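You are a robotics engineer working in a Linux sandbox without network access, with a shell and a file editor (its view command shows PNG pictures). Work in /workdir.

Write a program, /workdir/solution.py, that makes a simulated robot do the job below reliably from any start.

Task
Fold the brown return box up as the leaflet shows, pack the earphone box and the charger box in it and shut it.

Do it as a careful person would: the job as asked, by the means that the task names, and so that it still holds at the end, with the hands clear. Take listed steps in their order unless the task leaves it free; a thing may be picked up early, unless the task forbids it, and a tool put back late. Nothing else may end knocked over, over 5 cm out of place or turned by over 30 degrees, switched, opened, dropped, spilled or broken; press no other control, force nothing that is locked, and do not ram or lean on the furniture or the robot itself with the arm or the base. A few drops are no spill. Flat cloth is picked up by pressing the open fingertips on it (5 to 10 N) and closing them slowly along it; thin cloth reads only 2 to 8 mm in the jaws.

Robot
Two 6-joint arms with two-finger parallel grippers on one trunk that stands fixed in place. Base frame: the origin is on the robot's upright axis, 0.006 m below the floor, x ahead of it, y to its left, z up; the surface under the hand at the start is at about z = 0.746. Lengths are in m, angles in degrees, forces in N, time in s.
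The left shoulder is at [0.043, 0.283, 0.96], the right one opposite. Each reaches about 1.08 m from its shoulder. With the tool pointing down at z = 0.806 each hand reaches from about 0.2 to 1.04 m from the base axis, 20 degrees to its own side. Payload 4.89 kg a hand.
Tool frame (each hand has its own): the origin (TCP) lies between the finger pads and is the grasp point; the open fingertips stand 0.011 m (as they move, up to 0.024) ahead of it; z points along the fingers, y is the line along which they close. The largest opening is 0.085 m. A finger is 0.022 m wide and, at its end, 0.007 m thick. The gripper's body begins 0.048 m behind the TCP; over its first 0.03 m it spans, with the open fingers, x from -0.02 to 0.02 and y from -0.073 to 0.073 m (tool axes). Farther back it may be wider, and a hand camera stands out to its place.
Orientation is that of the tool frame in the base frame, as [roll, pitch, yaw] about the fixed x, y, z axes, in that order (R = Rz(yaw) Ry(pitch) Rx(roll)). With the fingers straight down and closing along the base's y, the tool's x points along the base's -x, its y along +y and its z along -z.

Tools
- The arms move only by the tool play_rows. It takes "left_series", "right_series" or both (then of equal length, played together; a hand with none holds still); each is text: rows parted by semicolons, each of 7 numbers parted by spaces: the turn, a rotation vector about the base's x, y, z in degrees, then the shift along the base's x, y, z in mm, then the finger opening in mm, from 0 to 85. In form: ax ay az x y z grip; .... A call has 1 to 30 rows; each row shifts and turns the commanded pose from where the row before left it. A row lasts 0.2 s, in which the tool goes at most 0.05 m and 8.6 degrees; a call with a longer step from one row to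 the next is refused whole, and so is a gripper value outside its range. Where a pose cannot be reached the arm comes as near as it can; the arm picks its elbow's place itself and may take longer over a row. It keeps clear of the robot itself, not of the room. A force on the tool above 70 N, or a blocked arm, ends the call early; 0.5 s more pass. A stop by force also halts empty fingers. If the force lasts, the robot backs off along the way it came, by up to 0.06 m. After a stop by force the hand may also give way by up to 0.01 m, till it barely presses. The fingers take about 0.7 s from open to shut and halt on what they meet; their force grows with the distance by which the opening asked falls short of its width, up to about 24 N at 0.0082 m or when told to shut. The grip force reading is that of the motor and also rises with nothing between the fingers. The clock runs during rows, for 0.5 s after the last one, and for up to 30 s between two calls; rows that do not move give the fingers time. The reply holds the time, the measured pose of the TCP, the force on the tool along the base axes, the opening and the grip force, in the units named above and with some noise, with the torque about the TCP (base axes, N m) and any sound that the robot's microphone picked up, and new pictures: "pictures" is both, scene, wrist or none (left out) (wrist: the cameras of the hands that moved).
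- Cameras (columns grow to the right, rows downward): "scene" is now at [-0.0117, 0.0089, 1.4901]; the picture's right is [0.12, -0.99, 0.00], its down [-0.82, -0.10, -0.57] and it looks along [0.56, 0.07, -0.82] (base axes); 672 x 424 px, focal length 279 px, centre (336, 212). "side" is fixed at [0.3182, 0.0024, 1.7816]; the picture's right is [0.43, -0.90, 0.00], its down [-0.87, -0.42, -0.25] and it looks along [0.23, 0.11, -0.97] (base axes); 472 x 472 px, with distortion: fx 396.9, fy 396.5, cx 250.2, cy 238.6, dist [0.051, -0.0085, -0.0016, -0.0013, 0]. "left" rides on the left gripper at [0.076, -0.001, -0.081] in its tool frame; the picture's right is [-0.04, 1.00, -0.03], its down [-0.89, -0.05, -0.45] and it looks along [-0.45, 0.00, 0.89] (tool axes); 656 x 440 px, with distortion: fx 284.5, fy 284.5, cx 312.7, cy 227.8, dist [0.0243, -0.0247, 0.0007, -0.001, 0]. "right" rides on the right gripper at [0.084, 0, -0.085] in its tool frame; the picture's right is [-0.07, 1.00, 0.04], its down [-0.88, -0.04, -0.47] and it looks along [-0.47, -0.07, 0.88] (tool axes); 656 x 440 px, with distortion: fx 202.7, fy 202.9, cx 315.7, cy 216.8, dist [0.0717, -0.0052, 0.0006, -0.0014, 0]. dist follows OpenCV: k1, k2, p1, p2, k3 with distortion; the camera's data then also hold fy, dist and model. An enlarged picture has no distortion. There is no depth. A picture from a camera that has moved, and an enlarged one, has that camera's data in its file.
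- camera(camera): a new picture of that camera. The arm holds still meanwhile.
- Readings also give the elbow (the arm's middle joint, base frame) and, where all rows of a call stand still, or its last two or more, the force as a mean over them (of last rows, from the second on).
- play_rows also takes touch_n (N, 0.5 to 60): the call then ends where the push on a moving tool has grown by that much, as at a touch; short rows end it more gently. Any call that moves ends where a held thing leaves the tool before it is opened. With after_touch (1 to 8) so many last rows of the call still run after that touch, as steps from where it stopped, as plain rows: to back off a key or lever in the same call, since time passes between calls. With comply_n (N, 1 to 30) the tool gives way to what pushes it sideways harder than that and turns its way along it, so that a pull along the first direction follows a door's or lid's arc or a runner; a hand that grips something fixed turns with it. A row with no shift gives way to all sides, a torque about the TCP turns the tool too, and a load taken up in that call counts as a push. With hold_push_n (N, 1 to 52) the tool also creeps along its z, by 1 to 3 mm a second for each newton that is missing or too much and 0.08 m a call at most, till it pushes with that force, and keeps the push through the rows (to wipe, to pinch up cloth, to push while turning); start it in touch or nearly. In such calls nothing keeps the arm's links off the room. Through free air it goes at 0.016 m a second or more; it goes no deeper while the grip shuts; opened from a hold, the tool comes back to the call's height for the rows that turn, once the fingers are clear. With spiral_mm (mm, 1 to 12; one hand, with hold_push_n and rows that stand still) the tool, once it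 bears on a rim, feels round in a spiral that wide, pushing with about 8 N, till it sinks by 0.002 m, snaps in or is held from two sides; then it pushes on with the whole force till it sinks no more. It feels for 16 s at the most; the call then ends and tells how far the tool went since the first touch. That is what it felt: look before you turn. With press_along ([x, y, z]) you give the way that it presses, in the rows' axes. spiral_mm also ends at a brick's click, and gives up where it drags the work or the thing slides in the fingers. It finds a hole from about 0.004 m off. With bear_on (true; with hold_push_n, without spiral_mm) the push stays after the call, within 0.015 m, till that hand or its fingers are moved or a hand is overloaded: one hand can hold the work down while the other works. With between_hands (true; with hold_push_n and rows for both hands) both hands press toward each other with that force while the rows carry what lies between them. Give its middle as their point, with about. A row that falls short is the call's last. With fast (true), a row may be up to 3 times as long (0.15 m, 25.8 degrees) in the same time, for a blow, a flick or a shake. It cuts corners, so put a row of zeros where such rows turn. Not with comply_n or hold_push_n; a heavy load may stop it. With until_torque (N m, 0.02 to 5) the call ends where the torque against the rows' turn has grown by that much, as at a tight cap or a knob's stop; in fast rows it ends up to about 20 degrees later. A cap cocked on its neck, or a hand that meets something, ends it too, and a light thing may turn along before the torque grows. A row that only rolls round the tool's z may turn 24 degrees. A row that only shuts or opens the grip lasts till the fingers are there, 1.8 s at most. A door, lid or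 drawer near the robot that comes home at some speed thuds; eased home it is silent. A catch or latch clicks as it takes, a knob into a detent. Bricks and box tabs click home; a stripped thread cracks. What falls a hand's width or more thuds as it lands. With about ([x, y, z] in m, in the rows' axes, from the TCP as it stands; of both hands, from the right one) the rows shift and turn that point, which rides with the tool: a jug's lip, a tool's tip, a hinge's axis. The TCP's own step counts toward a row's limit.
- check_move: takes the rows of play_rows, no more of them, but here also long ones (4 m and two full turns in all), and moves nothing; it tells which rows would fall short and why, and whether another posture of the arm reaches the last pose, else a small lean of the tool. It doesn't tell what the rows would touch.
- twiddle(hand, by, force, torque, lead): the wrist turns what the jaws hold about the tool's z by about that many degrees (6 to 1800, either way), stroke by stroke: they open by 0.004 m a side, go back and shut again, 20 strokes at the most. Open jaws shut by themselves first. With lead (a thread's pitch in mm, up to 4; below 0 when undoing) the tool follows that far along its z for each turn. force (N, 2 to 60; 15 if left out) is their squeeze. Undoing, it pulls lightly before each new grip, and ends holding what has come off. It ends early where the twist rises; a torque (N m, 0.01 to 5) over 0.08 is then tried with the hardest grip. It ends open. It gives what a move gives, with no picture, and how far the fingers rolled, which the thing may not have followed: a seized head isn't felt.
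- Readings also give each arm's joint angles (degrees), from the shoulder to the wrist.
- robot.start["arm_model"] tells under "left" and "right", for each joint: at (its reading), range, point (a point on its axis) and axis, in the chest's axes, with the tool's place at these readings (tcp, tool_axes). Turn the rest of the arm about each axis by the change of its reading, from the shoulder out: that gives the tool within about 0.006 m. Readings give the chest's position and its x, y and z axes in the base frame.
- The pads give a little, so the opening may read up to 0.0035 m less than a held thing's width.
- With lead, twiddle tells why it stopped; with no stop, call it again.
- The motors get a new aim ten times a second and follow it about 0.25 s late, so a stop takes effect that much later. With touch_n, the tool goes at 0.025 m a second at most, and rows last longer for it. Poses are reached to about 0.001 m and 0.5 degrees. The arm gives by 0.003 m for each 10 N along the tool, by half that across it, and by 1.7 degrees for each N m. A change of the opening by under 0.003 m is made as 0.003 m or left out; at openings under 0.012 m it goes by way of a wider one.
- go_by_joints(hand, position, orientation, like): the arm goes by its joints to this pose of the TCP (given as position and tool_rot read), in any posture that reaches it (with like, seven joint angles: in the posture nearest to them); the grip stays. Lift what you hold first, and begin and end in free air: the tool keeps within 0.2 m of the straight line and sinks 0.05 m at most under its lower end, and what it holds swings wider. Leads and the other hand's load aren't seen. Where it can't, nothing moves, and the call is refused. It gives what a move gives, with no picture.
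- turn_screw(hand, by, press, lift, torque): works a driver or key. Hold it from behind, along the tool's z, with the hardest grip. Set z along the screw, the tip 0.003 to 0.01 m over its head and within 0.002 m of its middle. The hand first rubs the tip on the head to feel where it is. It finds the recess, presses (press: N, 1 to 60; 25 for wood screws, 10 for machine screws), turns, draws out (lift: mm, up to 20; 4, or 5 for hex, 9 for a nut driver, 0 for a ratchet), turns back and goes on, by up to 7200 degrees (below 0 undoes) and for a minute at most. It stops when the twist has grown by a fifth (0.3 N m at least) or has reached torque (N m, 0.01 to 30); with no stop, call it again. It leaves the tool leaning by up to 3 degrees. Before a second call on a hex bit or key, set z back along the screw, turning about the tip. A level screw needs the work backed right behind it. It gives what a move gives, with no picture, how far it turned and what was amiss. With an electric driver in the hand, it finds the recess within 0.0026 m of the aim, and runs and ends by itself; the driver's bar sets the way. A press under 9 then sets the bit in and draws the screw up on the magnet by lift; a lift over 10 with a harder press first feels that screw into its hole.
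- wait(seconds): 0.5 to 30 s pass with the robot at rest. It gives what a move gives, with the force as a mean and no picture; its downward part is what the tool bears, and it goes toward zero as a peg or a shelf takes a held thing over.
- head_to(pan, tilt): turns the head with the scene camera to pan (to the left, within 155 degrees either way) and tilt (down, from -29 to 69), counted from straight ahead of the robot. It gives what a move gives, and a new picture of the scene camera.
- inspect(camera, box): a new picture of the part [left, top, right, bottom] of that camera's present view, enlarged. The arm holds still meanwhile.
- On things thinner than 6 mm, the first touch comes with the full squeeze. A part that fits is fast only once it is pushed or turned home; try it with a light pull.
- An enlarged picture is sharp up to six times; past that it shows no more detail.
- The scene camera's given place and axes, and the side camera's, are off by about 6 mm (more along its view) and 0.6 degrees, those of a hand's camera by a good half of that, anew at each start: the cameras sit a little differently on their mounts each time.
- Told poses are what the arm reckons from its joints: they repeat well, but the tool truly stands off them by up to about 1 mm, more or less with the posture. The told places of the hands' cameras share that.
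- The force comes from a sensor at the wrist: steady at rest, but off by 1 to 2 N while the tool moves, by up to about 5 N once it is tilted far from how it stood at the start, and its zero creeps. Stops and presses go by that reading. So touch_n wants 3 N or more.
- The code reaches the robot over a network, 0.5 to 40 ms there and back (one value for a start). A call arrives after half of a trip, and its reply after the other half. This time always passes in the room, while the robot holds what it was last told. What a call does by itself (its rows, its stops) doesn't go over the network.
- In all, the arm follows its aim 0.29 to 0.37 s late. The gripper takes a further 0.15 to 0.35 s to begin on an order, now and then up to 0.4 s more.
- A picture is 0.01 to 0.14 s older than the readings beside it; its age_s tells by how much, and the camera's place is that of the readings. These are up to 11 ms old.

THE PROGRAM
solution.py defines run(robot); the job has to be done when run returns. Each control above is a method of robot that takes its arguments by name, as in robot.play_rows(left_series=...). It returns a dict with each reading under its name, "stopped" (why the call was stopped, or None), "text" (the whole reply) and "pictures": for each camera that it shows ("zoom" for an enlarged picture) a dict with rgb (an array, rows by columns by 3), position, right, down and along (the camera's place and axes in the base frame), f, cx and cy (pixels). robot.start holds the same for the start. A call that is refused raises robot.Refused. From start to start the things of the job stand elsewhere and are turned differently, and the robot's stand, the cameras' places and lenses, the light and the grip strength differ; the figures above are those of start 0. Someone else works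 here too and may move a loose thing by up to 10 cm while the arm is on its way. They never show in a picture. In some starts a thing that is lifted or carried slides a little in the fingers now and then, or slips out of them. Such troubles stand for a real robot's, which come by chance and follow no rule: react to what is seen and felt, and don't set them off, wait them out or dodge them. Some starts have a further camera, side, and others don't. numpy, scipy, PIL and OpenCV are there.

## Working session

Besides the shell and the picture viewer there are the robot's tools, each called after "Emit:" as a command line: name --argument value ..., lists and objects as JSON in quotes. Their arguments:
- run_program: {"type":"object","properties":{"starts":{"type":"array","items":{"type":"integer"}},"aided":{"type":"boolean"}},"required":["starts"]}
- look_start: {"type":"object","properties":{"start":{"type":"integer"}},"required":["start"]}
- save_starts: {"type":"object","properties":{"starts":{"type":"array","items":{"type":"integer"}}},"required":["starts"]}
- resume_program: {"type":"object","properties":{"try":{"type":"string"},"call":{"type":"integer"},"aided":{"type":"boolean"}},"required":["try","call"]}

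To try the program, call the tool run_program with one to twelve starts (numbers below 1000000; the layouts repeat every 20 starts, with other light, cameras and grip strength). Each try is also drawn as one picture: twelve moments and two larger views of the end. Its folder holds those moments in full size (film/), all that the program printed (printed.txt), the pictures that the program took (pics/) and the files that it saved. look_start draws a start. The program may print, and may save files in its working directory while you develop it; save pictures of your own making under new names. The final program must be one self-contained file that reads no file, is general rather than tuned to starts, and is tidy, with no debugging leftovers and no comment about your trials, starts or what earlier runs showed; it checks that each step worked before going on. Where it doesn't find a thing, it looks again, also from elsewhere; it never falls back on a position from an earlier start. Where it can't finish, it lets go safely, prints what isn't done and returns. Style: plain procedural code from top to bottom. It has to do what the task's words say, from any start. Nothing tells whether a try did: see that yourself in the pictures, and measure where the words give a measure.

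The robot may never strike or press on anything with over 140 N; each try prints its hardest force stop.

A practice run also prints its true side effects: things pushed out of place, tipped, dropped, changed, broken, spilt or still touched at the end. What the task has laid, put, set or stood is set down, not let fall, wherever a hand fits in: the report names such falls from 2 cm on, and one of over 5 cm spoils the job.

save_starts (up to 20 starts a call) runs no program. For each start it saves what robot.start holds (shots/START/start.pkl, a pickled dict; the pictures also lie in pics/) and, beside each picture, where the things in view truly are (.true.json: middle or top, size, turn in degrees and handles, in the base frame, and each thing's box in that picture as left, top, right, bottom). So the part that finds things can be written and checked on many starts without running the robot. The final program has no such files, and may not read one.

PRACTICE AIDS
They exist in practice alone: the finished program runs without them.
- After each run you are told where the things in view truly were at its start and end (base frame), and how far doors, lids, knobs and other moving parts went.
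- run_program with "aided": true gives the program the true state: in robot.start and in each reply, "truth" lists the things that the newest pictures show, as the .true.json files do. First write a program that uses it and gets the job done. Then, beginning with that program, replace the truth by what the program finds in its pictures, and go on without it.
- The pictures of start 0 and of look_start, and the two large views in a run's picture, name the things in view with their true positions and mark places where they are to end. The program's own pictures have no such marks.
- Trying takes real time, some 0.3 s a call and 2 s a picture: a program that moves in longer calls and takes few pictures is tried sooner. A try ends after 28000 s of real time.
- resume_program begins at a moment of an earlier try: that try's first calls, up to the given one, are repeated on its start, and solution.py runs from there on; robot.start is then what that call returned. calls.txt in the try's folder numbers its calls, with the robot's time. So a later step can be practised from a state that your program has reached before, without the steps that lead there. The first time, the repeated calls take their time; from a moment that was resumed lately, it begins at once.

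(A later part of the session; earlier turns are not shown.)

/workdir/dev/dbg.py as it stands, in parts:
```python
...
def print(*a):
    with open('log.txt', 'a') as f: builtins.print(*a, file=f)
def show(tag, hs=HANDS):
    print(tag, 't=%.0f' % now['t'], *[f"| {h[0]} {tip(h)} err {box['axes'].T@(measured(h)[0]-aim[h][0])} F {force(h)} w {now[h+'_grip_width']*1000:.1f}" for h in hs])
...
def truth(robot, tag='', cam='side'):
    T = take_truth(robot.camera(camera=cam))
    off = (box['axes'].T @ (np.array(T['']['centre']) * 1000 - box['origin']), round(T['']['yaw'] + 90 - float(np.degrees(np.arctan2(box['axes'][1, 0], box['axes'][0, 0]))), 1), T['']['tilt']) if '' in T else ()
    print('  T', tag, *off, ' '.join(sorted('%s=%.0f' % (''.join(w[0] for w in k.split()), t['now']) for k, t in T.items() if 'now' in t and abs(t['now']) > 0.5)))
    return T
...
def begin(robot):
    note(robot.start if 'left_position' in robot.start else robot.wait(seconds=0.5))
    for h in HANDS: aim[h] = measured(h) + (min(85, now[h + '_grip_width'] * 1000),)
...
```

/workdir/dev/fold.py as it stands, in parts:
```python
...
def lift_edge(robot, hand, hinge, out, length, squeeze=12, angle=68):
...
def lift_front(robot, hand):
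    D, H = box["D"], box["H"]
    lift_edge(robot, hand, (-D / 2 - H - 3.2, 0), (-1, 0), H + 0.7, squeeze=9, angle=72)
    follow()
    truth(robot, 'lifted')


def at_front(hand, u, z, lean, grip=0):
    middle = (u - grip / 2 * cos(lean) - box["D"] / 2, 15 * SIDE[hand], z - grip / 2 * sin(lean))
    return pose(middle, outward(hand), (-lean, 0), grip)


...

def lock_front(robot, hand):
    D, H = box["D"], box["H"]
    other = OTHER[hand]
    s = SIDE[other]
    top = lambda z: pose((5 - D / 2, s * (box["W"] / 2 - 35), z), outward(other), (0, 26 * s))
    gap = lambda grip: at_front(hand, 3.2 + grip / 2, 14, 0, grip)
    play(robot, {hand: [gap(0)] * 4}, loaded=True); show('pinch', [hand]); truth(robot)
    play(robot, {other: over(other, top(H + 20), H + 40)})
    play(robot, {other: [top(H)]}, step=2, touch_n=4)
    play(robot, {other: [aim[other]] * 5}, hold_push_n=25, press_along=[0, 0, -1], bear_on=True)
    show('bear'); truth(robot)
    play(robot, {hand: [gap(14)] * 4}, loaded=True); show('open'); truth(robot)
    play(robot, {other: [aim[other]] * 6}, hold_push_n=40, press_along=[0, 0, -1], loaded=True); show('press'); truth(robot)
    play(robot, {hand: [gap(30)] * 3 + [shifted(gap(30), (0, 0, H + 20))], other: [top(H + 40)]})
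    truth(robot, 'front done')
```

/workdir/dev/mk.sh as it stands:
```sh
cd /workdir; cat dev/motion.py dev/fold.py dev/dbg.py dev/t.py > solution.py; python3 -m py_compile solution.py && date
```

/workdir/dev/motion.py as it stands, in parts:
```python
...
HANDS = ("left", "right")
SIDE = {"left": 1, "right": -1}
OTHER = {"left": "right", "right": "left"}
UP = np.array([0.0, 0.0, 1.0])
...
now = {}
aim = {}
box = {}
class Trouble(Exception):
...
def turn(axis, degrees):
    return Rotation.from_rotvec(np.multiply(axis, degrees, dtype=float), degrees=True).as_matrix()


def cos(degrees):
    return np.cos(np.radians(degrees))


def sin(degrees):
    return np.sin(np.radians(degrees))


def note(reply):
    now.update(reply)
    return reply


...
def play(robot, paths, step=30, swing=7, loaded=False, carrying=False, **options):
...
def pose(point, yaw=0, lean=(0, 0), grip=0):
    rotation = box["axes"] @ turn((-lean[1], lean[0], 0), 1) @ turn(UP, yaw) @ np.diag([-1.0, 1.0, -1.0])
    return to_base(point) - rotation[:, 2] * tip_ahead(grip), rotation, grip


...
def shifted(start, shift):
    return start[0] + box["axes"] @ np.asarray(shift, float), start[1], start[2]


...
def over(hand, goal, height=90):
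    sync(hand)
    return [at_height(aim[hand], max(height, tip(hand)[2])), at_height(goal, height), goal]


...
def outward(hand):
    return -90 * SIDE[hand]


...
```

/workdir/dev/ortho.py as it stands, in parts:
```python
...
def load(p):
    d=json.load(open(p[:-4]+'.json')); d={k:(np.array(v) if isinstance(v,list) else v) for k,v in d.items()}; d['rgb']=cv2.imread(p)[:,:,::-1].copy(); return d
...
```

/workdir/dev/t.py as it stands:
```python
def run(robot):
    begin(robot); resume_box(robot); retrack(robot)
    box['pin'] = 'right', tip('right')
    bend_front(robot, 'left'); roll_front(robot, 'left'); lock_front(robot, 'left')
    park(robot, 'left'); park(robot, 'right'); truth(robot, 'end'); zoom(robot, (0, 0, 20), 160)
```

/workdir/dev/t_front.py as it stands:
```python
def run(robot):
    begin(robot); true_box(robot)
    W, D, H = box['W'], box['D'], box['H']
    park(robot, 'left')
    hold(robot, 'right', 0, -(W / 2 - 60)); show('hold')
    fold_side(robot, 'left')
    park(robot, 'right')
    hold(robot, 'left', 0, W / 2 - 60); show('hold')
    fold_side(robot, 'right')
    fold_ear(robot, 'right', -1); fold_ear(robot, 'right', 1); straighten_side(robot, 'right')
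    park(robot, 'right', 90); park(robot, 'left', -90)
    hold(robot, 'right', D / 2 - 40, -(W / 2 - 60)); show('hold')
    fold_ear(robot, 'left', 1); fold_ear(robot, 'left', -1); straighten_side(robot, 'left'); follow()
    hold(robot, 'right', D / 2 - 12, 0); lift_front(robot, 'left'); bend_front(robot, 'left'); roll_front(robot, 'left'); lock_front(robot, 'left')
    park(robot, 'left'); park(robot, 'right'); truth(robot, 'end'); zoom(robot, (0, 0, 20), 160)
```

```bash
cd /workdir && python3 - <<'E'
import json,numpy as np
for s in range(20):
    T={}
    import glob
    for f in glob.glob(f'shots/{s}/pics/*.true.json'):
        for t in json.load(open(f))['things']: T[t['name']]=t
    b=T['brown return box']; c=np.array(b['centre'])*1000; a=np.radians(b['yaw']+90); R=np.array([[np.cos(a),np.sin(a)],[-np.sin(a),np.cos(a)]])
    o=[]
    for k in ('earphone box','charger box'):
        t=T[k]; o.append('%s uv=%s yaw=%4.0f sz=%s'%(k[0],np.round(R@(np.array(t['centre'])*1000-c)[:2]),t['yaw'],np.round(np.array(t['size'])*1000)))
    print(s,c.round(),round((b['yaw']+90+180)%360-180),(np.array(b['size'])*1000).round()[:2],*o)
print([k for k in T if 'return box' not in k])
E
```

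```text
0 [496.   3. 747.] 33 [157. 151.] e uv=[213. 235.] yaw= -47 sz=[54. 62. 19.] c uv=[-103. -210.] yaw= -95 sz=[46. 78. 19.]
1 [530.   7. 747.] -16 [185. 145.] e uv=[-162.  193.] yaw= 152 sz=[54. 62. 18.] c uv=[  46. -246.] yaw= 137 sz=[47. 79. 18.]
2 [540.  98. 746.] -11 [184. 146.] e uv=[ 22. 334.] yaw=  65 sz=[55. 63. 19.] c uv=[ 118. -194.] yaw= 178 sz=[44. 75. 19.]
3 [443. -49. 746.] -28 [186. 156.] e uv=[-100.  264.] yaw=  74 sz=[58. 66. 17.] c uv=[  53. -217.] yaw=  51 sz=[49. 83. 19.]
4 [575.  32. 748.] 9 [190. 141.] e uv=[-65. 354.] yaw= -97 sz=[53. 61. 18.] c uv=[ -42. -232.] yaw= -42 sz=[43. 72. 19.]
5 [469. -73. 742.] 3 [178. 146.] e uv=[ 94. 276.] yaw= -99 sz=[52. 59. 19.] c uv=[ -30. -192.] yaw=-137 sz=[47. 79. 17.]
6 [487. 116. 737.] 22 [166. 149.] e uv=[121. 269.] yaw= 150 sz=[52. 60. 17.] c uv=[ -71. -244.] yaw= 127 sz=[43. 73. 19.]
7 [466. -11. 738.] 4 [161. 139.] e uv=[-46. 268.] yaw= -80 sz=[58. 66. 17.] c uv=[  42. -243.] yaw= 172 sz=[44. 74. 18.]
8 [469.  60. 737.] -35 [177. 157.] e uv=[-116.  245.] yaw=-156 sz=[55. 63. 18.] c uv=[ 154. -230.] yaw=  28 sz=[48. 81. 17.]
9 [483. -76. 739.] -26 [181. 141.] e uv=[-285.  276.] yaw= -93 sz=[52. 59. 19.] c uv=[  72. -195.] yaw=  43 sz=[49. 82. 18.]
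10 [516. -32. 735.] 17 [166. 154.] e uv=[155. 222.] yaw=-140 sz=[53. 61. 19.] c uv=[ -97. -237.] yaw= -42 sz=[44. 75. 18.]
11 [531. -46. 740.] -27 [168. 145.] e uv=[-149.  264.] yaw= 129 sz=[54. 62. 18.] c uv=[  38. -223.] yaw= -83 sz=[46. 77. 17.]
12 [515. -64. 748.] -21 [184. 146.] e uv=[-89. 237.] yaw= 156 sz=[53. 61. 18.] c uv=[  51. -216.] yaw=  75 sz=[49. 83. 18.]
13 [506. -38. 736.] 32 [173. 136.] e uv=[144. 268.] yaw= -81 sz=[58. 66. 18.] c uv=[-156. -189.] yaw=  30 sz=[48. 82. 17.]
14 [482.  50. 740.] -19 [163. 156.] e uv=[-167.  335.] yaw=  -8 sz=[55. 63. 19.] c uv=[ -83. -221.] yaw=-148 sz=[49. 83. 17.]
15 [517.   0. 734.] -4 [168. 154.] e uv=[-91. 224.] yaw= 141 sz=[54. 62. 18.] c uv=[  24. -216.] yaw= 137 sz=[43. 73. 19.]
16 [576. -28. 749.] -25 [191. 149.] e uv=[-101.  337.] yaw=-129 sz=[51. 58. 19.] c uv=[  24. -235.] yaw=   2 sz=[45. 76. 19.]
17 [506. -69. 751.] -34 [188. 146.] e uv=[-174.  249.] yaw=   0 sz=[51. 59. 19.] c uv=[   5. -198.] yaw=-144 sz=[43. 73. 19.]
18 [557.  36. 740.] 32 [173. 133.] e uv=[ 89. 258.] yaw=-109 sz=[54. 62. 19.] c uv=[-137. -186.] yaw= -35 sz=[49. 84. 18.]
19 [480. -20. 739.] -12 [163. 156.] e uv=[-50. 291.] yaw= 111 sz=[58. 67. 19.] c uv=[  -6. -295.] yaw=-137 sz=[45. 76. 17.]
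['earphone box', 'charger box', 'leaflet', 'green plug', 'teal t-shirt']
```

```bash
cd /workdir && python3 - <<'E'
import re
s=open('dev/motion.py').read()
s=s.replace('''def note(reply):
    now.update(reply)
''','''def note(reply):
    heard = " ".join(re.findall(r"heard:.*", reply.get("text", "")))
    now.update(reply, clicks=now.get("clicks", 0) + heard.count("click"))
''')
open('dev/motion.py','w').write(s)
s=open('dev/fold.py').read()
s=s.replace("lift_edge(robot, hand, (-D / 2 - H - 3.2, 0), (-1, 0), H + 0.7, squeeze=9, angle=72)","lift_edge(robot, hand, (-D / 2 - H - 6.5, 0), (-1, 0), H - 2.6, squeeze=14, angle=66)")
i=s.index('def lock_front')
s=s[:i]+'''def lock_front(robot, hand):
    D, H = box["D"], box["H"]
    other = OTHER[hand]
    s = SIDE[other]
    top = lambda z: pose((5 - D / 2, s * (box["W"] / 2 - 35), z), outward(other), (0, 26 * s))
    gap = lambda grip: at_front(hand, 3.2 + grip / 2, 14, 0, grip)
    clicks = now["clicks"]
    play(robot, {hand: [gap(0)] * 4}, loaded=True); show('pinch', [hand]); truth(robot)
    play(robot, {other: over(other, top(H + 20), H + 40)})
    play(robot, {other: [top(H)]}, step=2, touch_n=4)
    for push in (28, 34, 40):
        play(robot, {other: [aim[other]] * 5}, hold_push_n=push, press_along=[0, 0, -1], bear_on=True)
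        for grip in (14, 10.7, 0, 14):
            if now["clicks"] < clicks + 2:
                play(robot, {hand: [gap(grip)] * 4}, loaded=True); show('grip %.1f' % grip); truth(robot)
        if now["clicks"] >= clicks + 2:
            break
    else:
        raise Trouble("the tabs do not click home")
    play(robot, {hand: [gap(22)] * 2}, loaded=True)
    play(robot, {other: [aim[other]] * 6}, hold_push_n=38, press_along=[0, 0, -1], loaded=True); show('press'); truth(robot)
    play(robot, {hand: [gap(30)] * 3 + [shifted(gap(30), (0, 0, H + 20))], other: [top(H + 40)]})
    truth(robot, 'front done')
'''
open('dev/fold.py','w').write(s)
E
cp dev/t_front.py dev/t.py; sh dev/mk.sh
```

```text
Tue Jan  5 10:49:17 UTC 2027
```

Emit:
run_program --starts '[0,3,8,18]' --aided true

```text
start 0: the program ran to its end; ended at 261 s after 130 calls; force stops 0; side effects: none; picture: runs/029_start0/film.png
truly, at the start (base frame, m): brown return box middle [0.496, 0.003, 0.747], turned -57.0 degrees; earphone box middle [0.547, 0.316, 0.755], turned -47.0 degrees; brown return box inside top [0.498, 0.004, 0.749], turned -57.0 degrees; charger box middle [0.524, -0.229, 0.755], turned -95.0 degrees; brown return box left lid wing middle [0.618, 0.197, 0.747], turned to 0.0 degrees (shut 90.0, open 0.0); brown return box right front ear middle [0.472, -0.141, 0.747], turned to -0.0 degrees (shut 90.0, open 0.0); brown return box left back ear middle [0.523, 0.149, 0.747], turned to 0.0 degrees (shut 90.0, open 0.0); brown return box lid middle [0.668, 0.115, 0.747], turned to 0.0 degrees (shut 90.0, open 0.0); brown return box right side middle [0.555, -0.087, 0.747], turned to -0.0 degrees (shut 90.0, open 0.0); brown return box lid flap middle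 [0.747, 0.166, 0.747], turned to 0.0 degrees (shut 90.0, open 0.0); brown return box back wall middle [0.584, 0.06, 0.747], turned to -0.0 degrees (shut 90.0, open 0.0); brown return box front wall middle [0.409, -0.054, 0.747], turned to -0.0 degrees (shut 90.0, open 0.0); brown return box wall top middle [0.382, -0.072, 0.747], turned to -0.0 degrees (shut 90.0, open 0.0); brown return box left side middle [0.438, 0.093, 0.747], turned to -0.0 degrees (shut 90.0, open 0.0); brown return box inner wall middle [0.355, -0.089, 0.747], turned to -0.0 degrees (shut 90.0, open 0.0); brown return box right back ear middle [0.64, -0.031, 0.747], turned to 0.0 degrees (shut 90.0, open 0.0)
truly, at the end (base frame, m): brown return box middle [0.503, -0.001, 0.747], turned -57.0 degrees; earphone box middle [0.547, 0.316, 0.755], turned -47.0 degrees; brown return box inside top [0.505, 0.0, 0.749], turned -57.0 degrees; charger box middle [0.524, -0.229, 0.755], turned -95.0 degrees; brown return box right side middle [0.546, -0.068, 0.777], turned to 89.1 degrees (shut 90.0, open 0.0); brown return box left side middle [0.46, 0.065, 0.777], turned to 89.1 degrees (shut 90.0, open 0.0); brown return box right front ear middle [0.47, -0.084, 0.777], turned to 89.5 degrees (shut 90.0, open 0.0); brown return box right back ear middle [0.601, 0.0, 0.777], turned to 67.6 degrees (shut 90.0, open 0.0); brown return box left front ear middle [0.414, 0.003, 0.777], turned to 89.5 degrees (shut 90.0, open 0.0); brown return box left back ear middle [0.538, 0.08, 0.777], turned to 88.7 degrees (shut 90.0, open 0.0); brown return box wall top middle [0.442, -0.04, 0.805], turned to 88.6 degrees (shut 90.0, open 0.0); brown return box front wall middle [0.439, -0.042, 0.777], turned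 to 89.5 degrees (shut 90.0, open 0.0); brown return box right lid wing middle [0.73, 0.03, 0.747], turned to 0.0 degrees (shut 90.0, open 0.0); brown return box left lid wing middle [0.626, 0.192, 0.747], turned to 0.0 degrees (shut 90.0, open 0.0); brown return box back wall middle [0.591, 0.056, 0.747], turned to -0.0 degrees (shut 90.0, open 0.0); brown return box lid middle [0.675, 0.109, 0.747], turned to 0.0 degrees (shut 90.0, open 0.0)
truly, parts that move: brown return box left lid wing turns from 90 (shut) to 0 (open) degrees: 0 at the start, 0 to 0 on the way, 0 at the end; brown return box right front ear turns from 90 (shut) to 0 (open) degrees: -0 at the start, -75.8 to 161.9 on the way, 89.5 at the end; brown return box left back ear turns from 90 (shut) to 0 (open) degrees: 0 at the start, -76.5 to 162.2 on the way, 88.7 at the end; brown return box lid turns from 90 (shut) to 0 (open) degrees: 0 at the start, 0 to 0.1 on the way, 0 at the end; brown return box right side turns from 90 (shut) to 0 (open) degrees: -0 at the start, -0 to 160.4 on the way, 89.1 at the end; brown return box lid flap turns from 90 (shut) to 0 (open) degrees: 0 at the start, 0 to 0 on the way, 0 at the end; brown return box back wall turns from 90 (shut) to 0 (open) degrees: -0 at the start, -0 to 1.6 on the way, -0 at the end; brown return box front wall turns from 90 (shut) to 0 (open) degrees: -0 at the start, -1.8 to 90.5 on the way, 89.5 at the end

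start 3: the program ran to its end; ended at 264 s after 141 calls; force stops 0; side effects: none; picture: runs/029_start3/film.png
truly, at the start (base frame, m): brown return box middle [0.443, -0.049, 0.746], turned -118.0 degrees; earphone box middle [0.479, 0.231, 0.753], turned 74.0 degrees; brown return box inside top [0.445, -0.05, 0.748], turned -118.0 degrees; charger box middle [0.388, -0.266, 0.754], turned 51.0 degrees; leaflet middle [0.869, 0.286, 0.878], turned -94.0 degrees; brown return box right lid wing middle [0.577, -0.245, 0.746], turned to 0.0 degrees (shut 90.0, open 0.0); brown return box right back ear middle [0.478, -0.205, 0.746], turned to 0.0 degrees (shut 90.0, open 0.0); brown return box lid middle [0.626, -0.147, 0.746], turned to 0.0 degrees (shut 90.0, open 0.0); brown return box left side middle [0.501, 0.058, 0.746], turned to -0.0 degrees (shut 90.0, open 0.0); brown return box lid flap middle [0.711, -0.192, 0.746], turned to 0.0 degrees (shut 90.0, open 0.0); brown return box left back ear middle [0.592, 0.009, 0.746], turned to 0.0 degrees (shut 90.0, open 0.0); brown return box back wall middle [0.537, -0.099, 0.746], turned to -0.0 degrees (shut 90.0, open 0.0); brown return box left front ear middle [0.407, 0.108, 0.746], turned to -0.0 degrees (shut 90.0, open 0.0); brown return box right side middle [0.386, -0.156, 0.746], turned to -0.0 degrees (shut 90.0, open 0.0); teal t-shirt middle [0.596, -0.601, 0.785], its own corners (two of the hem, then the upper outer ends) [[0.585, -0.567, 0.75], [0.57, -0.59, 0.75], [0.611, -0.675, 0.75], [0.532, -0.499, 0.75]], the middle of its top edge [0.627, -0.548, 0.752], 19% lying open; brown return box left lid wing middle [0.681, -0.051, 0.746], turned to 0.0 degrees (shut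 90.0, open 0.0)
truly, at the end (base frame, m): brown return box middle [0.445, -0.052, 0.746], turned -119.0 degrees; earphone box middle [0.479, 0.231, 0.753], turned 74.0 degrees; brown return box inside top [0.446, -0.053, 0.748], turned -119.0 degrees; charger box middle [0.388, -0.266, 0.754], turned 51.0 degrees; brown return box right side middle [0.399, -0.134, 0.774], turned to 90.0 degrees (shut 90.0, open 0.0); brown return box left side middle [0.49, 0.029, 0.774], turned to 89.8 degrees (shut 90.0, open 0.0); brown return box right back ear middle [0.483, -0.148, 0.774], turned to 78.7 degrees (shut 90.0, open 0.0); brown return box left front ear middle [0.41, 0.038, 0.774], turned to 89.6 degrees (shut 90.0, open 0.0); brown return box left back ear middle [0.542, -0.034, 0.774], turned to 89.2 degrees (shut 90.0, open 0.0); brown return box wall top middle [0.379, -0.015, 0.802], turned to 94.7 degrees (shut 90.0, open 0.0); brown return box inner wall middle [0.382, -0.017, 0.774], turned to 84.6 degrees (shut 90.0, open 0.0); brown return box front wall middle [0.376, -0.014, 0.774], turned to 89.5 degrees (shut 90.0, open 0.0); brown return box right lid wing middle [0.574, -0.251, 0.746], turned to 0.0 degrees (shut 90.0, open 0.0); brown return box left lid wing middle [0.682, -0.06, 0.746], turned to 0.0 degrees (shut 90.0, open 0.0); brown return box back wall middle [0.537, -0.104, 0.746], turned to -0.2 degrees (shut 90.0, open 0.0); leaflet middle [0.869, 0.286, 0.878], turned -94.0 degrees
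truly, parts that move: brown return box right lid wing turns from 90 (shut) to 0 (open) degrees: 0 at the start, 0 to 0 on the way, 0 at the end; brown return box right back ear turns from 90 (shut) to 0 (open) degrees: 0 at the start, -77.3 to 156.1 on the way, 78.7 at the end; brown return box lid turns from 90 (shut) to 0 (open) degrees: 0 at the start, -0.3 to 0.2 on the way, 0.2 at the end; brown return box left side turns from 90 (shut) to 0 (open) degrees: -0 at the start, -0 to 160.4 on the way, 89.8 at the end; brown return box lid flap turns from 90 (shut) to 0 (open) degrees: 0 at the start, 0 to 0 on the way, 0 at the end; brown return box left back ear turns from 90 (shut) to 0 (open) degrees: 0 at the start, -75.8 to 162.9 on the way, 89.2 at the end; brown return box back wall turns from 90 (shut) to 0 (open) degrees: -0 at the start, -0.4 to 0.3 on the way, -0.2 at the end; brown return box left front ear turns from 90 (shut) to 0 (open) degrees: -0 at the start, -76.2 to 156.7 on the way, 89.6 at the end

start 8: the program crashed; ended at 257 s after 147 calls; force stops 0; side effects: return box right front ear is still touched; picture: runs/029_start8/film.png
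truly, at the start (base frame, m): brown return box middle [0.469, 0.06, 0.737], turned -125.0 degrees; earphone box middle [0.514, 0.327, 0.745], turned -156.0 degrees; brown return box inside top [0.471, 0.059, 0.739], turned -125.0 degrees; charger box middle [0.463, -0.217, 0.744], turned 28.0 degrees; brown return box right lid wing middle [0.585, -0.149, 0.737], turned to 0.0 degrees (shut 90.0, open 0.0); brown return box right back ear middle [0.489, -0.096, 0.737], turned to 0.0 degrees (shut 90.0, open 0.0); brown return box left front ear middle [0.449, 0.217, 0.737], turned to -0.0 degrees (shut 90.0, open 0.0); brown return box lid middle [0.643, -0.059, 0.737], turned to 0.0 degrees (shut 90.0, open 0.0); brown return box left side middle [0.536, 0.157, 0.737], turned to -0.0 degrees (shut 90.0, open 0.0); brown return box back wall middle [0.558, -0.001, 0.737], turned to -0.0 degrees (shut 90.0, open 0.0); brown return box right side middle [0.402, -0.037, 0.737], turned to -0.0 degrees (shut 90.0, open 0.0); brown return box lid flap middle [0.724, -0.115, 0.737], turned to 0.0 degrees (shut 90.0, open 0.0); brown return box front wall middle [0.38, 0.122, 0.737], turned to -0.0 degrees (shut 90.0, open 0.0); brown return box wall top middle [0.353, 0.14, 0.737], turned to -0.0 degrees (shut 90.0, open 0.0); brown return box inner wall middle [0.327, 0.158, 0.737], turned to 0.0 degrees (shut 90.0, open 0.0); brown return box left back ear middle [0.622, 0.098, 0.737], turned to 0.0 degrees (shut 90.0, open 0.0)
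truly, at the end (base frame, m): brown return box middle [0.465, 0.06, 0.737], turned -125.0 degrees; earphone box middle [0.514, 0.327, 0.745], turned -156.0 degrees; brown return box inside top [0.467, 0.059, 0.739], turned -125.0 degrees; charger box middle [0.463, -0.217, 0.744], turned 28.0 degrees; brown return box right front ear middle [0.368, 0.057, 0.765], turned to 83.9 degrees (shut 90.0, open 0.0); brown return box inner wall middle [0.323, 0.158, 0.737], turned to 0.0 degrees (shut 90.0, open 0.0); brown return box wall top middle [0.349, 0.14, 0.737], turned to -0.0 degrees (shut 90.0, open 0.0); brown return box right side middle [0.415, -0.012, 0.767], turned to 92.0 degrees (shut 90.0, open 0.0); brown return box front wall middle [0.376, 0.121, 0.737], turned to 0.1 degrees (shut 90.0, open 0.0); brown return box left front ear middle [0.435, 0.153, 0.767], turned to 85.6 degrees (shut 90.0, open 0.0); brown return box right back ear middle [0.5, -0.037, 0.766], turned to 73.3 degrees (shut 90.0, open 0.0); brown return box left side middle [0.516, 0.133, 0.767], turned to 88.1 degrees (shut 90.0, open 0.0); brown return box left back ear middle [0.562, 0.066, 0.767], turned to 88.7 degrees (shut 90.0, open 0.0); brown return box back wall middle [0.554, -0.002, 0.737], turned to -0.3 degrees (shut 90.0, open 0.0); brown return box lid middle [0.639, -0.06, 0.737], turned to 0.2 degrees (shut 90.0, open 0.0); brown return box right lid wing middle [0.581, -0.149, 0.737], turned to 0.0 degrees (shut 90.0, open 0.0)
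truly, parts that move: brown return box right lid wing turns from 90 (shut) to 0 (open) degrees: 0 at the start, 0 to 0 on the way, 0 at the end; brown return box right back ear turns from 90 (shut) to 0 (open) degrees: 0 at the start, -77.1 to 157.1 on the way, 73.3 at the end; brown return box left front ear turns from 90 (shut) to 0 (open) degrees: -0 at the start, -76.3 to 156.5 on the way, 85.6 at the end; brown return box lid turns from 90 (shut) to 0 (open) degrees: 0 at the start, 0 to 0.2 on the way, 0.2 at the end; brown return box left side turns from 90 (shut) to 0 (open) degrees: -0 at the start, -0 to 160.6 on the way, 88.1 at the end; brown return box back wall turns from 90 (shut) to 0 (open) degrees: -0 at the start, -0.3 to -0 on the way, -0.3 at the end; brown return box right side turns from 90 (shut) to 0 (open) degrees: -0 at the start, -0 to 160.9 on the way, 92 at the end; brown return box lid flap turns from 90 (shut) to 0 (open) degrees: 0 at the start, 0 to 0 on the way, 0 at the end
Traceback (most recent call last):
  File "solution.py", line 356, in run
    hold(robot, 'right', D / 2 - 12, 0); lift_front(robot, 'left'); bend_front(robot, 'left'); roll_front(robot, 'left'); lock_front(robot, 'left')
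                                                                                                                          ~~~~~~~~~~^^^^^^^^^^^^^^^
  File "solution.py", line 285, in lock_front
    raise Trouble("the tabs do not click home")
<run_path>.Trouble: the tabs do not click home

start 18: the program ran to its end; ended at 271 s after 149 calls; force stops 0; side effects: none; picture: runs/029_start18/film.png
truly, at the start (base frame, m): brown return box middle [0.557, 0.036, 0.74], turned -58.0 degrees; earphone box middle [0.496, 0.302, 0.748], turned -109.0 degrees; brown return box inside top [0.559, 0.036, 0.742], turned -58.0 degrees; charger box middle [0.539, -0.194, 0.748], turned -35.0 degrees; brown return box right front ear middle [0.539, -0.108, 0.74], turned to -0.0 degrees (shut 90.0, open 0.0); brown return box right side middle [0.617, -0.058, 0.74], turned to -0.0 degrees (shut 90.0, open 0.0); brown return box wall top middle [0.457, -0.028, 0.74], turned to -0.0 degrees (shut 90.0, open 0.0); brown return box inner wall middle [0.434, -0.043, 0.74], turned to 0.0 degrees (shut 90.0, open 0.0); brown return box front wall middle [0.48, -0.013, 0.74], turned to -0.0 degrees (shut 90.0, open 0.0); brown return box left lid wing middle [0.655, 0.217, 0.74], turned to 0.0 degrees (shut 90.0, open 0.0); green plug middle [0.607, 0.589, 0.744], turned -49.0 degrees; brown return box right back ear middle [0.693, -0.009, 0.74], turned to 0.0 degrees (shut 90.0, open 0.0); brown return box left back ear middle [0.574, 0.178, 0.74], turned to 0.0 degrees (shut 90.0, open 0.0); green lead middle [0.48, 0.583, 0.741]; green plug middle [0.596, 0.641, 0.744], turned -84.0 degrees; brown return box back wall middle [0.634, 0.084, 0.74], turned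 to -0.0 degrees (shut 90.0, open 0.0)
truly, at the end (base frame, m): brown return box middle [0.559, 0.037, 0.74], turned -57.0 degrees; earphone box middle [0.496, 0.302, 0.748], turned -109.0 degrees; brown return box inside top [0.561, 0.038, 0.742], turned -57.0 degrees; charger box middle [0.601, -0.154, 0.748], turned -37.0 degrees; brown return box left side middle [0.512, 0.11, 0.765], turned to 88.8 degrees (shut 90.0, open 0.0); brown return box right side middle [0.607, -0.036, 0.765], turned to 88.8 degrees (shut 90.0, open 0.0); brown return box left back ear middle [0.58, 0.122, 0.765], turned to 87.9 degrees (shut 90.0, open 0.0); brown return box right front ear middle [0.538, -0.046, 0.765], turned to 89.6 degrees (shut 90.0, open 0.0); brown return box right back ear middle [0.648, 0.022, 0.765], turned to 84.5 degrees (shut 90.0, open 0.0); brown return box left front ear middle [0.475, 0.051, 0.765], turned to 89.6 degrees (shut 90.0, open 0.0); brown return box wall top middle [0.506, 0.002, 0.789], turned to 79.5 degrees (shut 90.0, open 0.0); brown return box left lid wing middle [0.655, 0.219, 0.74], turned to 0.0 degrees (shut 90.0, open 0.0); brown return box right lid wing middle [0.765, 0.051, 0.74], turned to 0.0 degrees (shut 90.0, open 0.0); brown return box inner wall middle [0.509, 0.004, 0.766], turned to 99.5 degrees (shut 90.0, open 0.0); brown return box front wall middle [0.503, 0.0, 0.765], turned to 89.5 degrees (shut 90.0, open 0.0); brown return box back wall middle [0.636, 0.087, 0.74], turned to -0.1 degrees (shut 90.0, open 0.0)
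truly, parts that move: brown return box right front ear turns from 90 (shut) to 0 (open) degrees: -0 at the start, -73.1 to 159.1 on the way, 89.6 at the end; brown return box right side turns from 90 (shut) to 0 (open) degrees: -0 at the start, -0 to 159.2 on the way, 88.8 at the end; brown return box wall top turns from 90 (shut) to 0 (open) degrees: -0 at the start, -0 to 79.5 on the way, 79.5 at the end; brown return box inner wall turns from 90 (shut) to 0 (open) degrees: 0 at the start, 0 to 136.2 on the way, 99.5 at the end; brown return box front wall turns from 90 (shut) to 0 (open) degrees: -0 at the start, -0.1 to 90.6 on the way, 89.5 at the end; brown return box left lid wing turns from 90 (shut) to 0 (open) degrees: 0 at the start, 0 to 0 on the way, 0 at the end; brown return box right back ear turns from 90 (shut) to 0 (open) degrees: 0 at the start, -72.7 to 154.6 on the way, 84.5 at the end; brown return box left back ear turns from 90 (shut) to 0 (open) degrees: 0 at the start, -73.2 to 160.6 on the way, 87.9 at the end
```

```bash
cd /workdir && for s in 0 3 18; do echo == $s; grep -n -A200 'squeeze' runs/029_start$s/log.txt | grep -E 'squeeze|lifted|STOP|TEXT|released|pinch|grip|front done' | cut -c1-170; done; echo == 8; tail -n +28 runs/029_start8/log.txt | head -14 | cut -c1-200
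```

```text
== 0
3:squeeze -3.8 floor -0.2 t=20 | l [  0.5 141.    0.2] err [0.6 2.3 0.4] F [ 0.6 11.   4.9] w 0.0
5-  T lifted [-0.1 -0.4  1.4] -0.1 0 ls=30
10:squeeze -6.2 floor 0.2 t=66 | r [   0.6 -140.4    1.1] err [ 0.6 -4.1  0.9] F [ -0.2 -12.4   1.3] w 0.0
12-  T lifted [-0.2  0.2  1.4] -0.1 0 lbe=-39 lfe=-39 ls=88 rs=30
29:squeeze -1.0 floor -6.1 t=185 | l [-204.8    0.4   -5.6] err [-4.6  0.6  0.5] F [-17.1   1.1   3.2] w 0.0
31-  T lifted [ 0.2 -5.4  1.4] -0.1 0 iw=27 lbe=89 lfe=86 ls=89 rbe=71 rfe=89 rs=92
44-  T released [ 0.5 -6.8  1.4] -1.1 0 fw=49 iw=36 lbe=89 lfe=86 ls=89 rbe=68 rfe=89 rs=89 wt=42
57-   STOPPED stopped in row 5 (left hand): the held thing left the tool; the commanded pose is now the measured one
62-pinch t=241 | l [-72.4  14.7  15.7] err [-0.1 -0.4  1.7] F [2.2 2.7 5.5] w 9.6
64-   TEXT heard: click, click
65-grip 14.0 t=248 | l [-73.4  14.5  15.3] err [-0.9 -0.5  1.3] F [-0.3 -0.8  0.6] w 13.7 | r [-72.8 -42.4  66.1] err [ 0.6 -0.3 -1.4] F [-0.8  5.  26.7] w 0.0
69-  T front done [-0.9 -7.   1.4] -0.1 0 fw=90 iw=91 lbe=89 lfe=90 ls=89 rbe=68 rfe=90 rs=89 wt=89
== 3
3:squeeze -6.2 floor -0.5 t=20 | l [  0.6 153.6   0.2] err [0.6 3.9 0.7] F [-0.8 10.8  2.8] w 0.0
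5-  T lifted [ 0.8 -0.1  1.4] 0.1 0 ls=30
10:squeeze -6.0 floor 0.1 t=64 | r [   1.  -153.2    0.9] err [ 0.8 -3.3  0.8] F [ -0.5 -13.2   5.3] w 0.0
12-  T lifted [ 0.4 -0.8  1.4] 0.1 0 lbe=-38 lfe=-39 ls=88 rs=30
29:squeeze -7.3 floor -0.3 t=185 | l [-198.6    0.3    0.1] err [-4.4  0.3  0.4] F [-14.1   1.2   6.7] w 0.0
31-  T lifted [-0.4 -1.   1.4] -0.9 0 iw=24 lbe=89 lfe=86 ls=89 rbe=79 rfe=89 rs=90
44-  T released [-0.4 -1.   1.4] -0.9 0 fw=50 iw=31 lbe=89 lfe=86 ls=89 rbe=79 rfe=89 rs=90 wt=43
61-pinch t=238 | l [-71.2  14.4  18. ] err [ 3.1 -0.6  4. ] F [ 3.4 -0.8 10.9] w 18.4
63-grip 14.0 t=245 | l [-72.   14.7  18. ] err [ 2.4 -0.4  4. ] F [-2.   0.8  0.5] w 14.4 | r [-76.1 -58.9  65.3] err [ 0.5 -0.2 -0.1] F [-1.7 -2.6 27.5] w 0.0
65-grip 10.7 t=247 | l [-73.   14.7  18. ] err [ 1.4 -0.5  4. ] F [-2.4  0.9  0.2] w 12.0 | r [-76.  -58.9  65.4] err [ 0.5 -0.2  0. ] F [-1.6 -2.5 27.4] w 0.0
67-grip 0.0 t=249 | l [-73.2  14.6  18.1] err [ 1.5 -0.4  4.1] F [-3.8  3.3  2.9] w 9.6 | r [-75.3 -59.2  65.3] err [ 1.3 -0.5 -0.1] F [ 0.3 -2.5 26.7] w 0.0
69-   TEXT heard: click, click
70-grip 14.0 t=251 | l [-71.4  14.3  17.9] err [ 2.9 -0.8  3.9] F [-0.   0.1  0. ] w 14.4 | r [-75.  -58.9  63.7] err [ 1.6 -0.2 -1.7] F [ 0.4 -1.4 26.7] w 0.0
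74-  T front done [ 1.  -1.4  1.4] -0.9 0 fw=90 iw=85 lbe=89 lfe=90 ls=90 rbe=79 rfe=90 rs=90 wt=95
== 18
3:squeeze -5.6 floor -0.3 t=22 | l [  0.8 139.    0.2] err [0.8 3.4 0.5] F [-0.3 13.1  4.5] w 0.0
5-  T lifted [ 0.5 -0.1  1.4] -0.4 0 ls=30
10:squeeze -4.7 floor -0.4 t=63 | r [  -0.5 -140.4    0.3] err [-0.5 -4.2  0.7] F [  0.7 -10.7   0.9] w 0.0
12-  T lifted [-0.1 -0.5  1.4] -0.4 0 lbe=-36 lfe=-36 ls=85 rs=30
29:squeeze -5.6 floor -0.3 t=179 | l [-171.7    0.1    0.2] err [-4.   0.1  0.5] F [-12.6  -0.5   3.4] w 0.0
31-  T lifted [ 0.8 -1.7  1.4] -0.4 0 iw=21 lbe=88 lfe=85 ls=86 rbe=84 rfe=87 rs=86 wt=1
44-  T released [ 1.3 -0.8  1.4] -0.4 0 fw=48 iw=71 lbe=88 lfe=85 ls=86 rbe=84 rfe=87 rs=86 wt=4
55-   STOPPED stopped in row 7 (left hand): the held thing left the tool; the commanded pose is now the measured one
62-pinch t=234 | l [-62.9  14.9  13.4] err [ 0.5 -0.1 -0.6] F [ 1.6 -0.9 -0.5] w 9.2
64-grip 14.0 t=241 | l [-63.4  15.2  13. ] err [ 0.1  0.2 -1. ] F [ 0.3 -1.  -1.4] w 14.0 | r [-65.7 -50.8  56.4] err [-0.   0.1 -1.7] F [-2.2  2.  27. ] w 0.0
66-grip 10.7 t=242 | l [-63.4  15.2  13. ] err [-0.   0.3 -1. ] F [ 0.3 -0.5 -1.9] w 10.3 | r [-65.7 -50.8  56.3] err [-0.   0.1 -1.8] F [-2.   2.1 26.6] w 0.0
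68-grip 0.0 t=244 | l [-63.5  15.3  13.3] err [-0.1  0.5 -0.7] F [0.4 2.5 0.4] w 9.2 | r [-65.9 -50.9  56.3] err [-0.2  0.1 -1.8] F [-1.6  3.  25.5] w 0.0
70-grip 14.0 t=246 | l [-63.6  15.5  13.1] err [-0.3  0.6 -0.9] F [-0.1 -0.5 -0.3] w 14.0 | r [-65.6 -50.9  56.2] err [ 0.1  0.  -1.9] F [-1.7  1.9 27.1] w 0.0
72-grip 14.0 t=250 | l [-63.7  15.5  13.5] err [-0.4  0.5 -0.5] F [ 1.5  0.5 -2.8] w 14.5 | r [-65.6 -50.9  55.9] err [ 0.5  0.  -2.2] F [-1.3  1.7 34.4] w 0.0
74-grip 10.7 t=252 | l [-63.3  15.3  14. ] err [0.1 0.2 0. ] F [ 1.6  0.1 -1.9] w 11.3 | r [-65.7 -50.9  55.8] err [ 0.4  0.  -2.3] F [-2.   1.7 34.1] w 0.0
76-grip 0.0 t=254 | l [-63.8  15.3  14.4] err [-0.4  0.4  0.4] F [ 1.5 -1.9 -1.2] w 9.2 | r [-65.7 -51.   55.8] err [ 0.3 -0.1 -2.3] F [-2.   0.4 34.7] w 0.0
78-grip 14.0 t=256 | l [-64.   15.5  14.6] err [-0.7  0.6  0.6] F [-0.7  0.2  0.4] w 14.0 | r [-65.4 -51.   55.7] err [ 0.7 -0.1 -2.4] F [-0.9  1.3 33.2] w 0.0
80-   TEXT heard: click, click
83-  T front done [-0.4  0.2  1.4] 0.6 0 fw=90 iw=100 lbe=88 lfe=90 ls=89 rbe=84 rfe=90 rs=89 wt=80
== 8
  T ear done [ 0.6 -0.2  1.4] -0.5 0 lbe=89 lfe=86 ls=76 rbe=73 rfe=89 rs=89
squeeze -13.7 floor -0.6 t=186 | l [-195.9    0.2    2.7] err [-1.8  0.1  3.3] F [-9.   0.7 13.5] w 0.0
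arc t=192 | l [-166.7    0.1   37.8] err [ 0.4  0.  -0.4] F [-0.7  0.3 -0.4] w 0.0
  T lifted [-0.4 -4.2  1.4] -0.5 0 lbe=89 lfe=86 ls=88 rbe=74 rfe=89 rs=89
push 2 t=197 | l [-197.3    8.3   68.9] err [-110.5   -6.7  -17.9] F [ 0.2  1.7 -0.3] w 0.0
  T  [-0.4 -4.2  1.4] -0.5 0 lbe=89 lfe=86 ls=88 rbe=74 rfe=89 rs=89
P [12.  86.8 30. ] t=199 | l [-181.8    8.5   67. ] err [-110.9   -6.5  -17.8] F [-1.   1.4 -0.2] w 0.0
  T  [-0.4 -4.2  1.4] -0.5 0 lbe=89 lfe=86 ls=88 rbe=74 rfe=89 rs=89
P [23.  73.8 22. ] t=201 | l [-170.1    8.6   54.6] err [-110.1   -6.5  -17.9] F [-0.5  1.6  0. ] w 0.0
  T  [-0.4 -4.2  1.4] -0.5 0 lbe=89 lfe=86 ls=88 rbe=74 rfe=89 rs=89
P [27.  60.8 15. ] t=203 | l [-166.4    8.8   42.2] err [-110.2   -6.1  -17.8] F [-0.1  0.3  0.6] w 0.0
  T  [-0.4 -4.2  1.4] -0.5 0 lbe=89 lfe=86 ls=88 rbe=74 rfe=89 rs=89
P [27.  48.8  8. ] t=204 | l [-166.4    9.2   31.5] err [-110.1   -5.8  -17.1] F [-0.1 -0.1  0.6] w 0.0
  T  [-0.4 -4.2  1.4] -0.5 0 lbe=89 lfe=86 ls=88 rbe=74 rfe=89 rs=89
```

View /workdir/runs/029_start8/film.png

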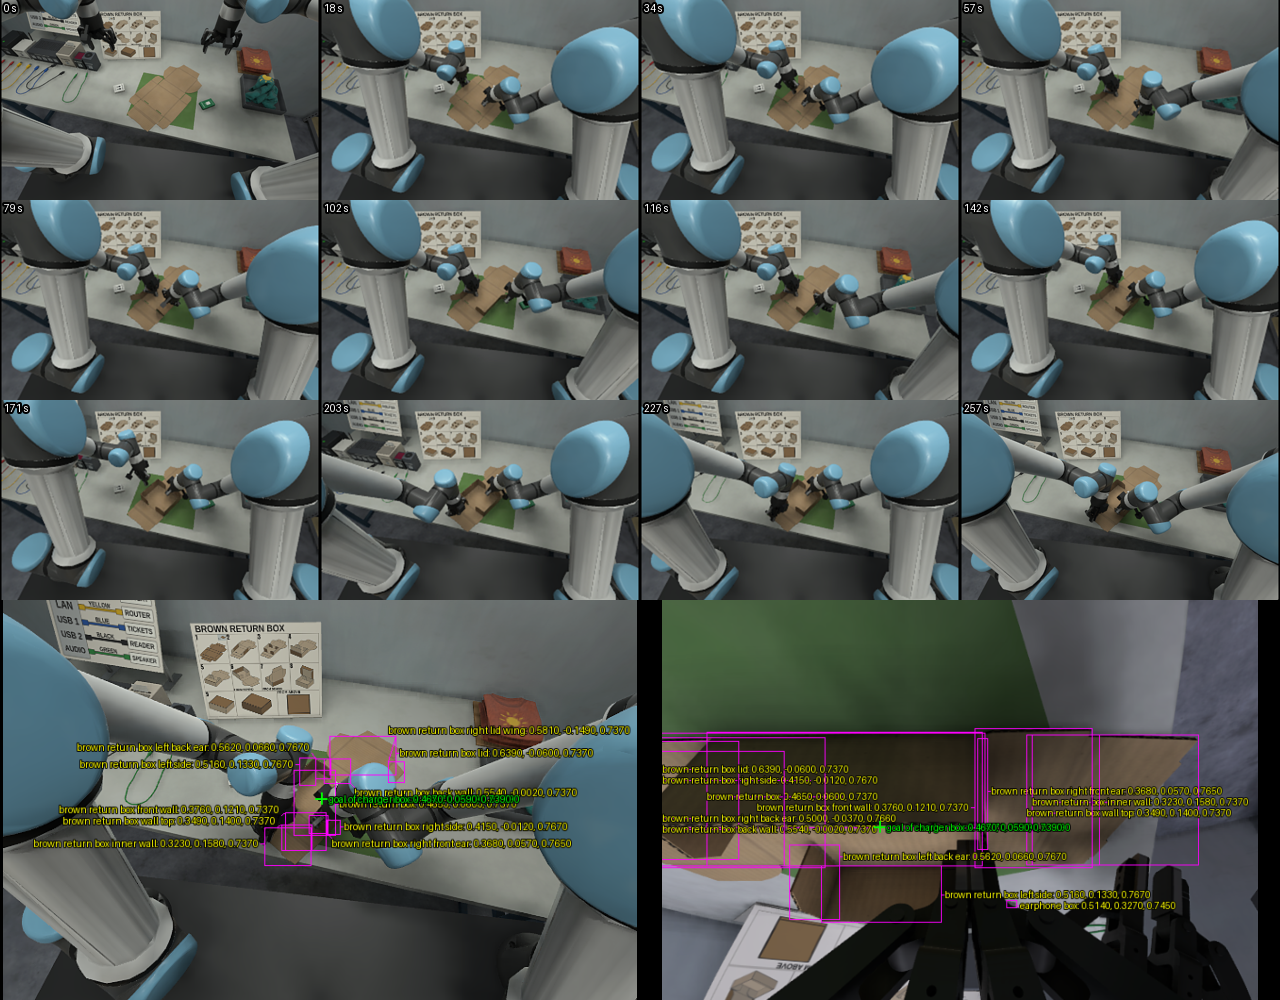

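```bash
cd /workdir && awk '$2>170 && $2<200' runs/029_start8/calls.txt | tr '\n' ';'; python3 - <<'E'
import pickle,numpy as np
s=pickle.load(open('shots/8/start.pkl','rb'))
for k,v in s['arm_model']['left'].items(): print(k,v)
E
cat dev/ortho.py
```

```text
72 171.3 s play_rows;73 175.8 s play_rows;74 178.3 s play_rows;75 179.9 s play_rows;76 181.4 s play_rows;77 182.6 s play_rows;78 183.9 s play_rows;79 185.2 s play_rows;80 186.4 s play_rows;81 191.9 s play_rows;82 193.9 s play_rows;83 193.9 s camera;84 195.4 s play_rows;85 196.3 s play_rows;86 197.1 s play_rows;87 197.2 s camera;88 199.0 s play_rows;89 199.0 s camera;at [-5.49, -6.46, 0.01, 108.64, 102.19, 89.99, -5.5]
range [[-170.0, 170.0], [-95.0, 112.0], [0.0, 0.0], [2.0, 164.0], [-66.0, 273.0], [-170.0, 170.0], [-175.0, 175.0]]
point [[0.06, 0.42, 0.0], [0.0732, 0.2826, 0.0], [0.0732, 0.2826, 0.0], [0.0131, 0.4085, 0.4223], [0.3945, 0.4451, 0.3396], [0.4066, 0.3187, 0.3396], [0.5062, 0.3283, 0.2396]]
axis [[0.0, 0.0, -1.0], [-0.0958, 0.9954, 0.0], [0.0, 0.0, 0.0], [-0.0958, 0.9954, 0.0], [0.0958, -0.9954, 0.0], [0.9954, 0.0958, 0.0002], [-0.0002, 0.0002, 1.0]]
slides [False, False, False, False, False, False, False]
tcp [0.5062, 0.3283, 0.0976]
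tool_axes [[-1.0, 0.0001, -0.0002], [0.0001, 1.0, -0.0002], [0.0002, -0.0002, -1.0]]
import json,sys,numpy as np,cv2
def load(p):
    d=json.load(open(p[:-4]+'.json')); d={k:(np.array(v) if isinstance(v,list) else v) for k,v in d.items()}; d['rgb']=cv2.imread(p)[:,:,::-1].copy(); return d
def project(pic,P):
    d=P-pic['position']; z=d@pic['along']; x=d@pic['right']/z; y=d@pic['down']/z
    if 'dist' in pic:
        k1,k2,p1,p2,k3=pic['dist']; r=x*x+y*y; g=1+k1*r+k2*r*r+k3*r**3
        x,y=x*g+2*p1*x*y+p2*(r+2*x*x),y*g+p1*(r+2*y*y)+2*p2*x*y
    return np.stack([pic['f']*x+pic['cx'],pic.get('fy',pic['f'])*y+pic['cy']],-1)
if __name__=='__main__':
    pic=load('runs/002_start6/pics/007_zoom.png')
    c=np.array([0.487,0.116,0.739]); a=np.radians(22); u=np.array([np.cos(a),np.sin(a),0]); v=np.array([-u[1],u[0],0])
    U,V=np.meshgrid(np.arange(-220,350,.4),np.arange(170,-170,-.4))
    P=c+U[...,None]*u/1000+V[...,None]*v/1000
    q=project(pic,P).astype(np.float32)
    im=cv2.remap(pic['rgb'],q[...,0],q[...,1],cv2.INTER_CUBIC)[:,:,::-1].copy()
    for x in range(-200,350,50):
        cv2.line(im,(int((x+220)/.4),0),(int((x+220)/.4),20),(0,0,255)); cv2.putText(im,str(x),(int((x+220)/.4),32),0,.5,(0,0,255))
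    for x in range(-150,170,50):
        cv2.line(im,(0,int((170-x)/.4)),(20,int((170-x)/.4)),(0,0,255)); cv2.putText(im,str(x),(22,int((170-x)/.4)),0,.5,(0,0,255))
    cv2.imwrite('tmp/o.png',im)
```

```bash
cd /workdir && head -1 runs/029_start8/log.txt; grep -E 'err \[ *-?[0-9]{2,}|upright|push 2' runs/029_start{0,3,18}/log.txt | cut -c1-170; cat > dev/t.py <<'E'
def run(robot):
    begin(robot)
    box.update(origin=np.array([467,60,735.6]), axes=turn(UP,-34.5), W=177, D=157, H=58.8)
    for h in HANDS: aim[h] = aim[h][:2] + (0,)
    H=box['H']; hand='left'
    def swing(radius, first, last):
        return [at_front(hand, -radius * cos(a) - 7, max(9, radius * sin(a)), 30) for a in np.linspace(first, last, 14)]
    play(robot, {hand: [at_front(hand, -2 * H - 20, H + 12, 30), at_front(hand, -2 * H - 20, 9, 30)]}, step=20)
    print(now['text'])
    play(robot, {hand: swing(H + 32, 8, 75)}, step=12)
    print(now['text'])
E
sh dev/mk.sh
```

```text
{'origin': [469.0, 60.0, 735.6], 'axes': [[0.8238, 0.5668, 0.0], [-0.5668, 0.8238, 0.0], [0.0, 0.0, 1.0]], 'W': 177.0, 'D': 157.0, 'H': 58.8218}
runs/029_start0/log.txt:push 2 t=204 | l [-80.   14.4  88.3] err [-0.6 -0.6  0.5] F [-1.3 -1.2  2.3] w 0.0
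runs/029_start0/log.txt:upright t=223 | l [-47.   15.3  79.3] err [ 0.   0.3 -0.1] F [-2.6 -0.5  2.6] w 85.2
runs/029_start3/log.txt:push 2 t=203 | l [-82.6  15.5  87.3] err [-0.5  0.6  0.7] F [-1.2 -0.9  1.4] w 0.0
runs/029_start3/log.txt:upright t=221 | l [-50.1  14.4  77.9] err [-0.6 -0.6 -0.4] F [-1.6 -1.1  1.8] w 85.3
runs/029_start18/log.txt:push 2 t=197 | l [-71.2  15.1  79. ] err [-0.4  0.1  0.8] F [-5.1 -1.1  2.4] w 0.0
runs/029_start18/log.txt:upright t=215 | l [-37.7  14.9  70.5] err [ 0.3 -0.2  0.6] F [-6.1 -0.3  1. ] w 85.1
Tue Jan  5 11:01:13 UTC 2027
```

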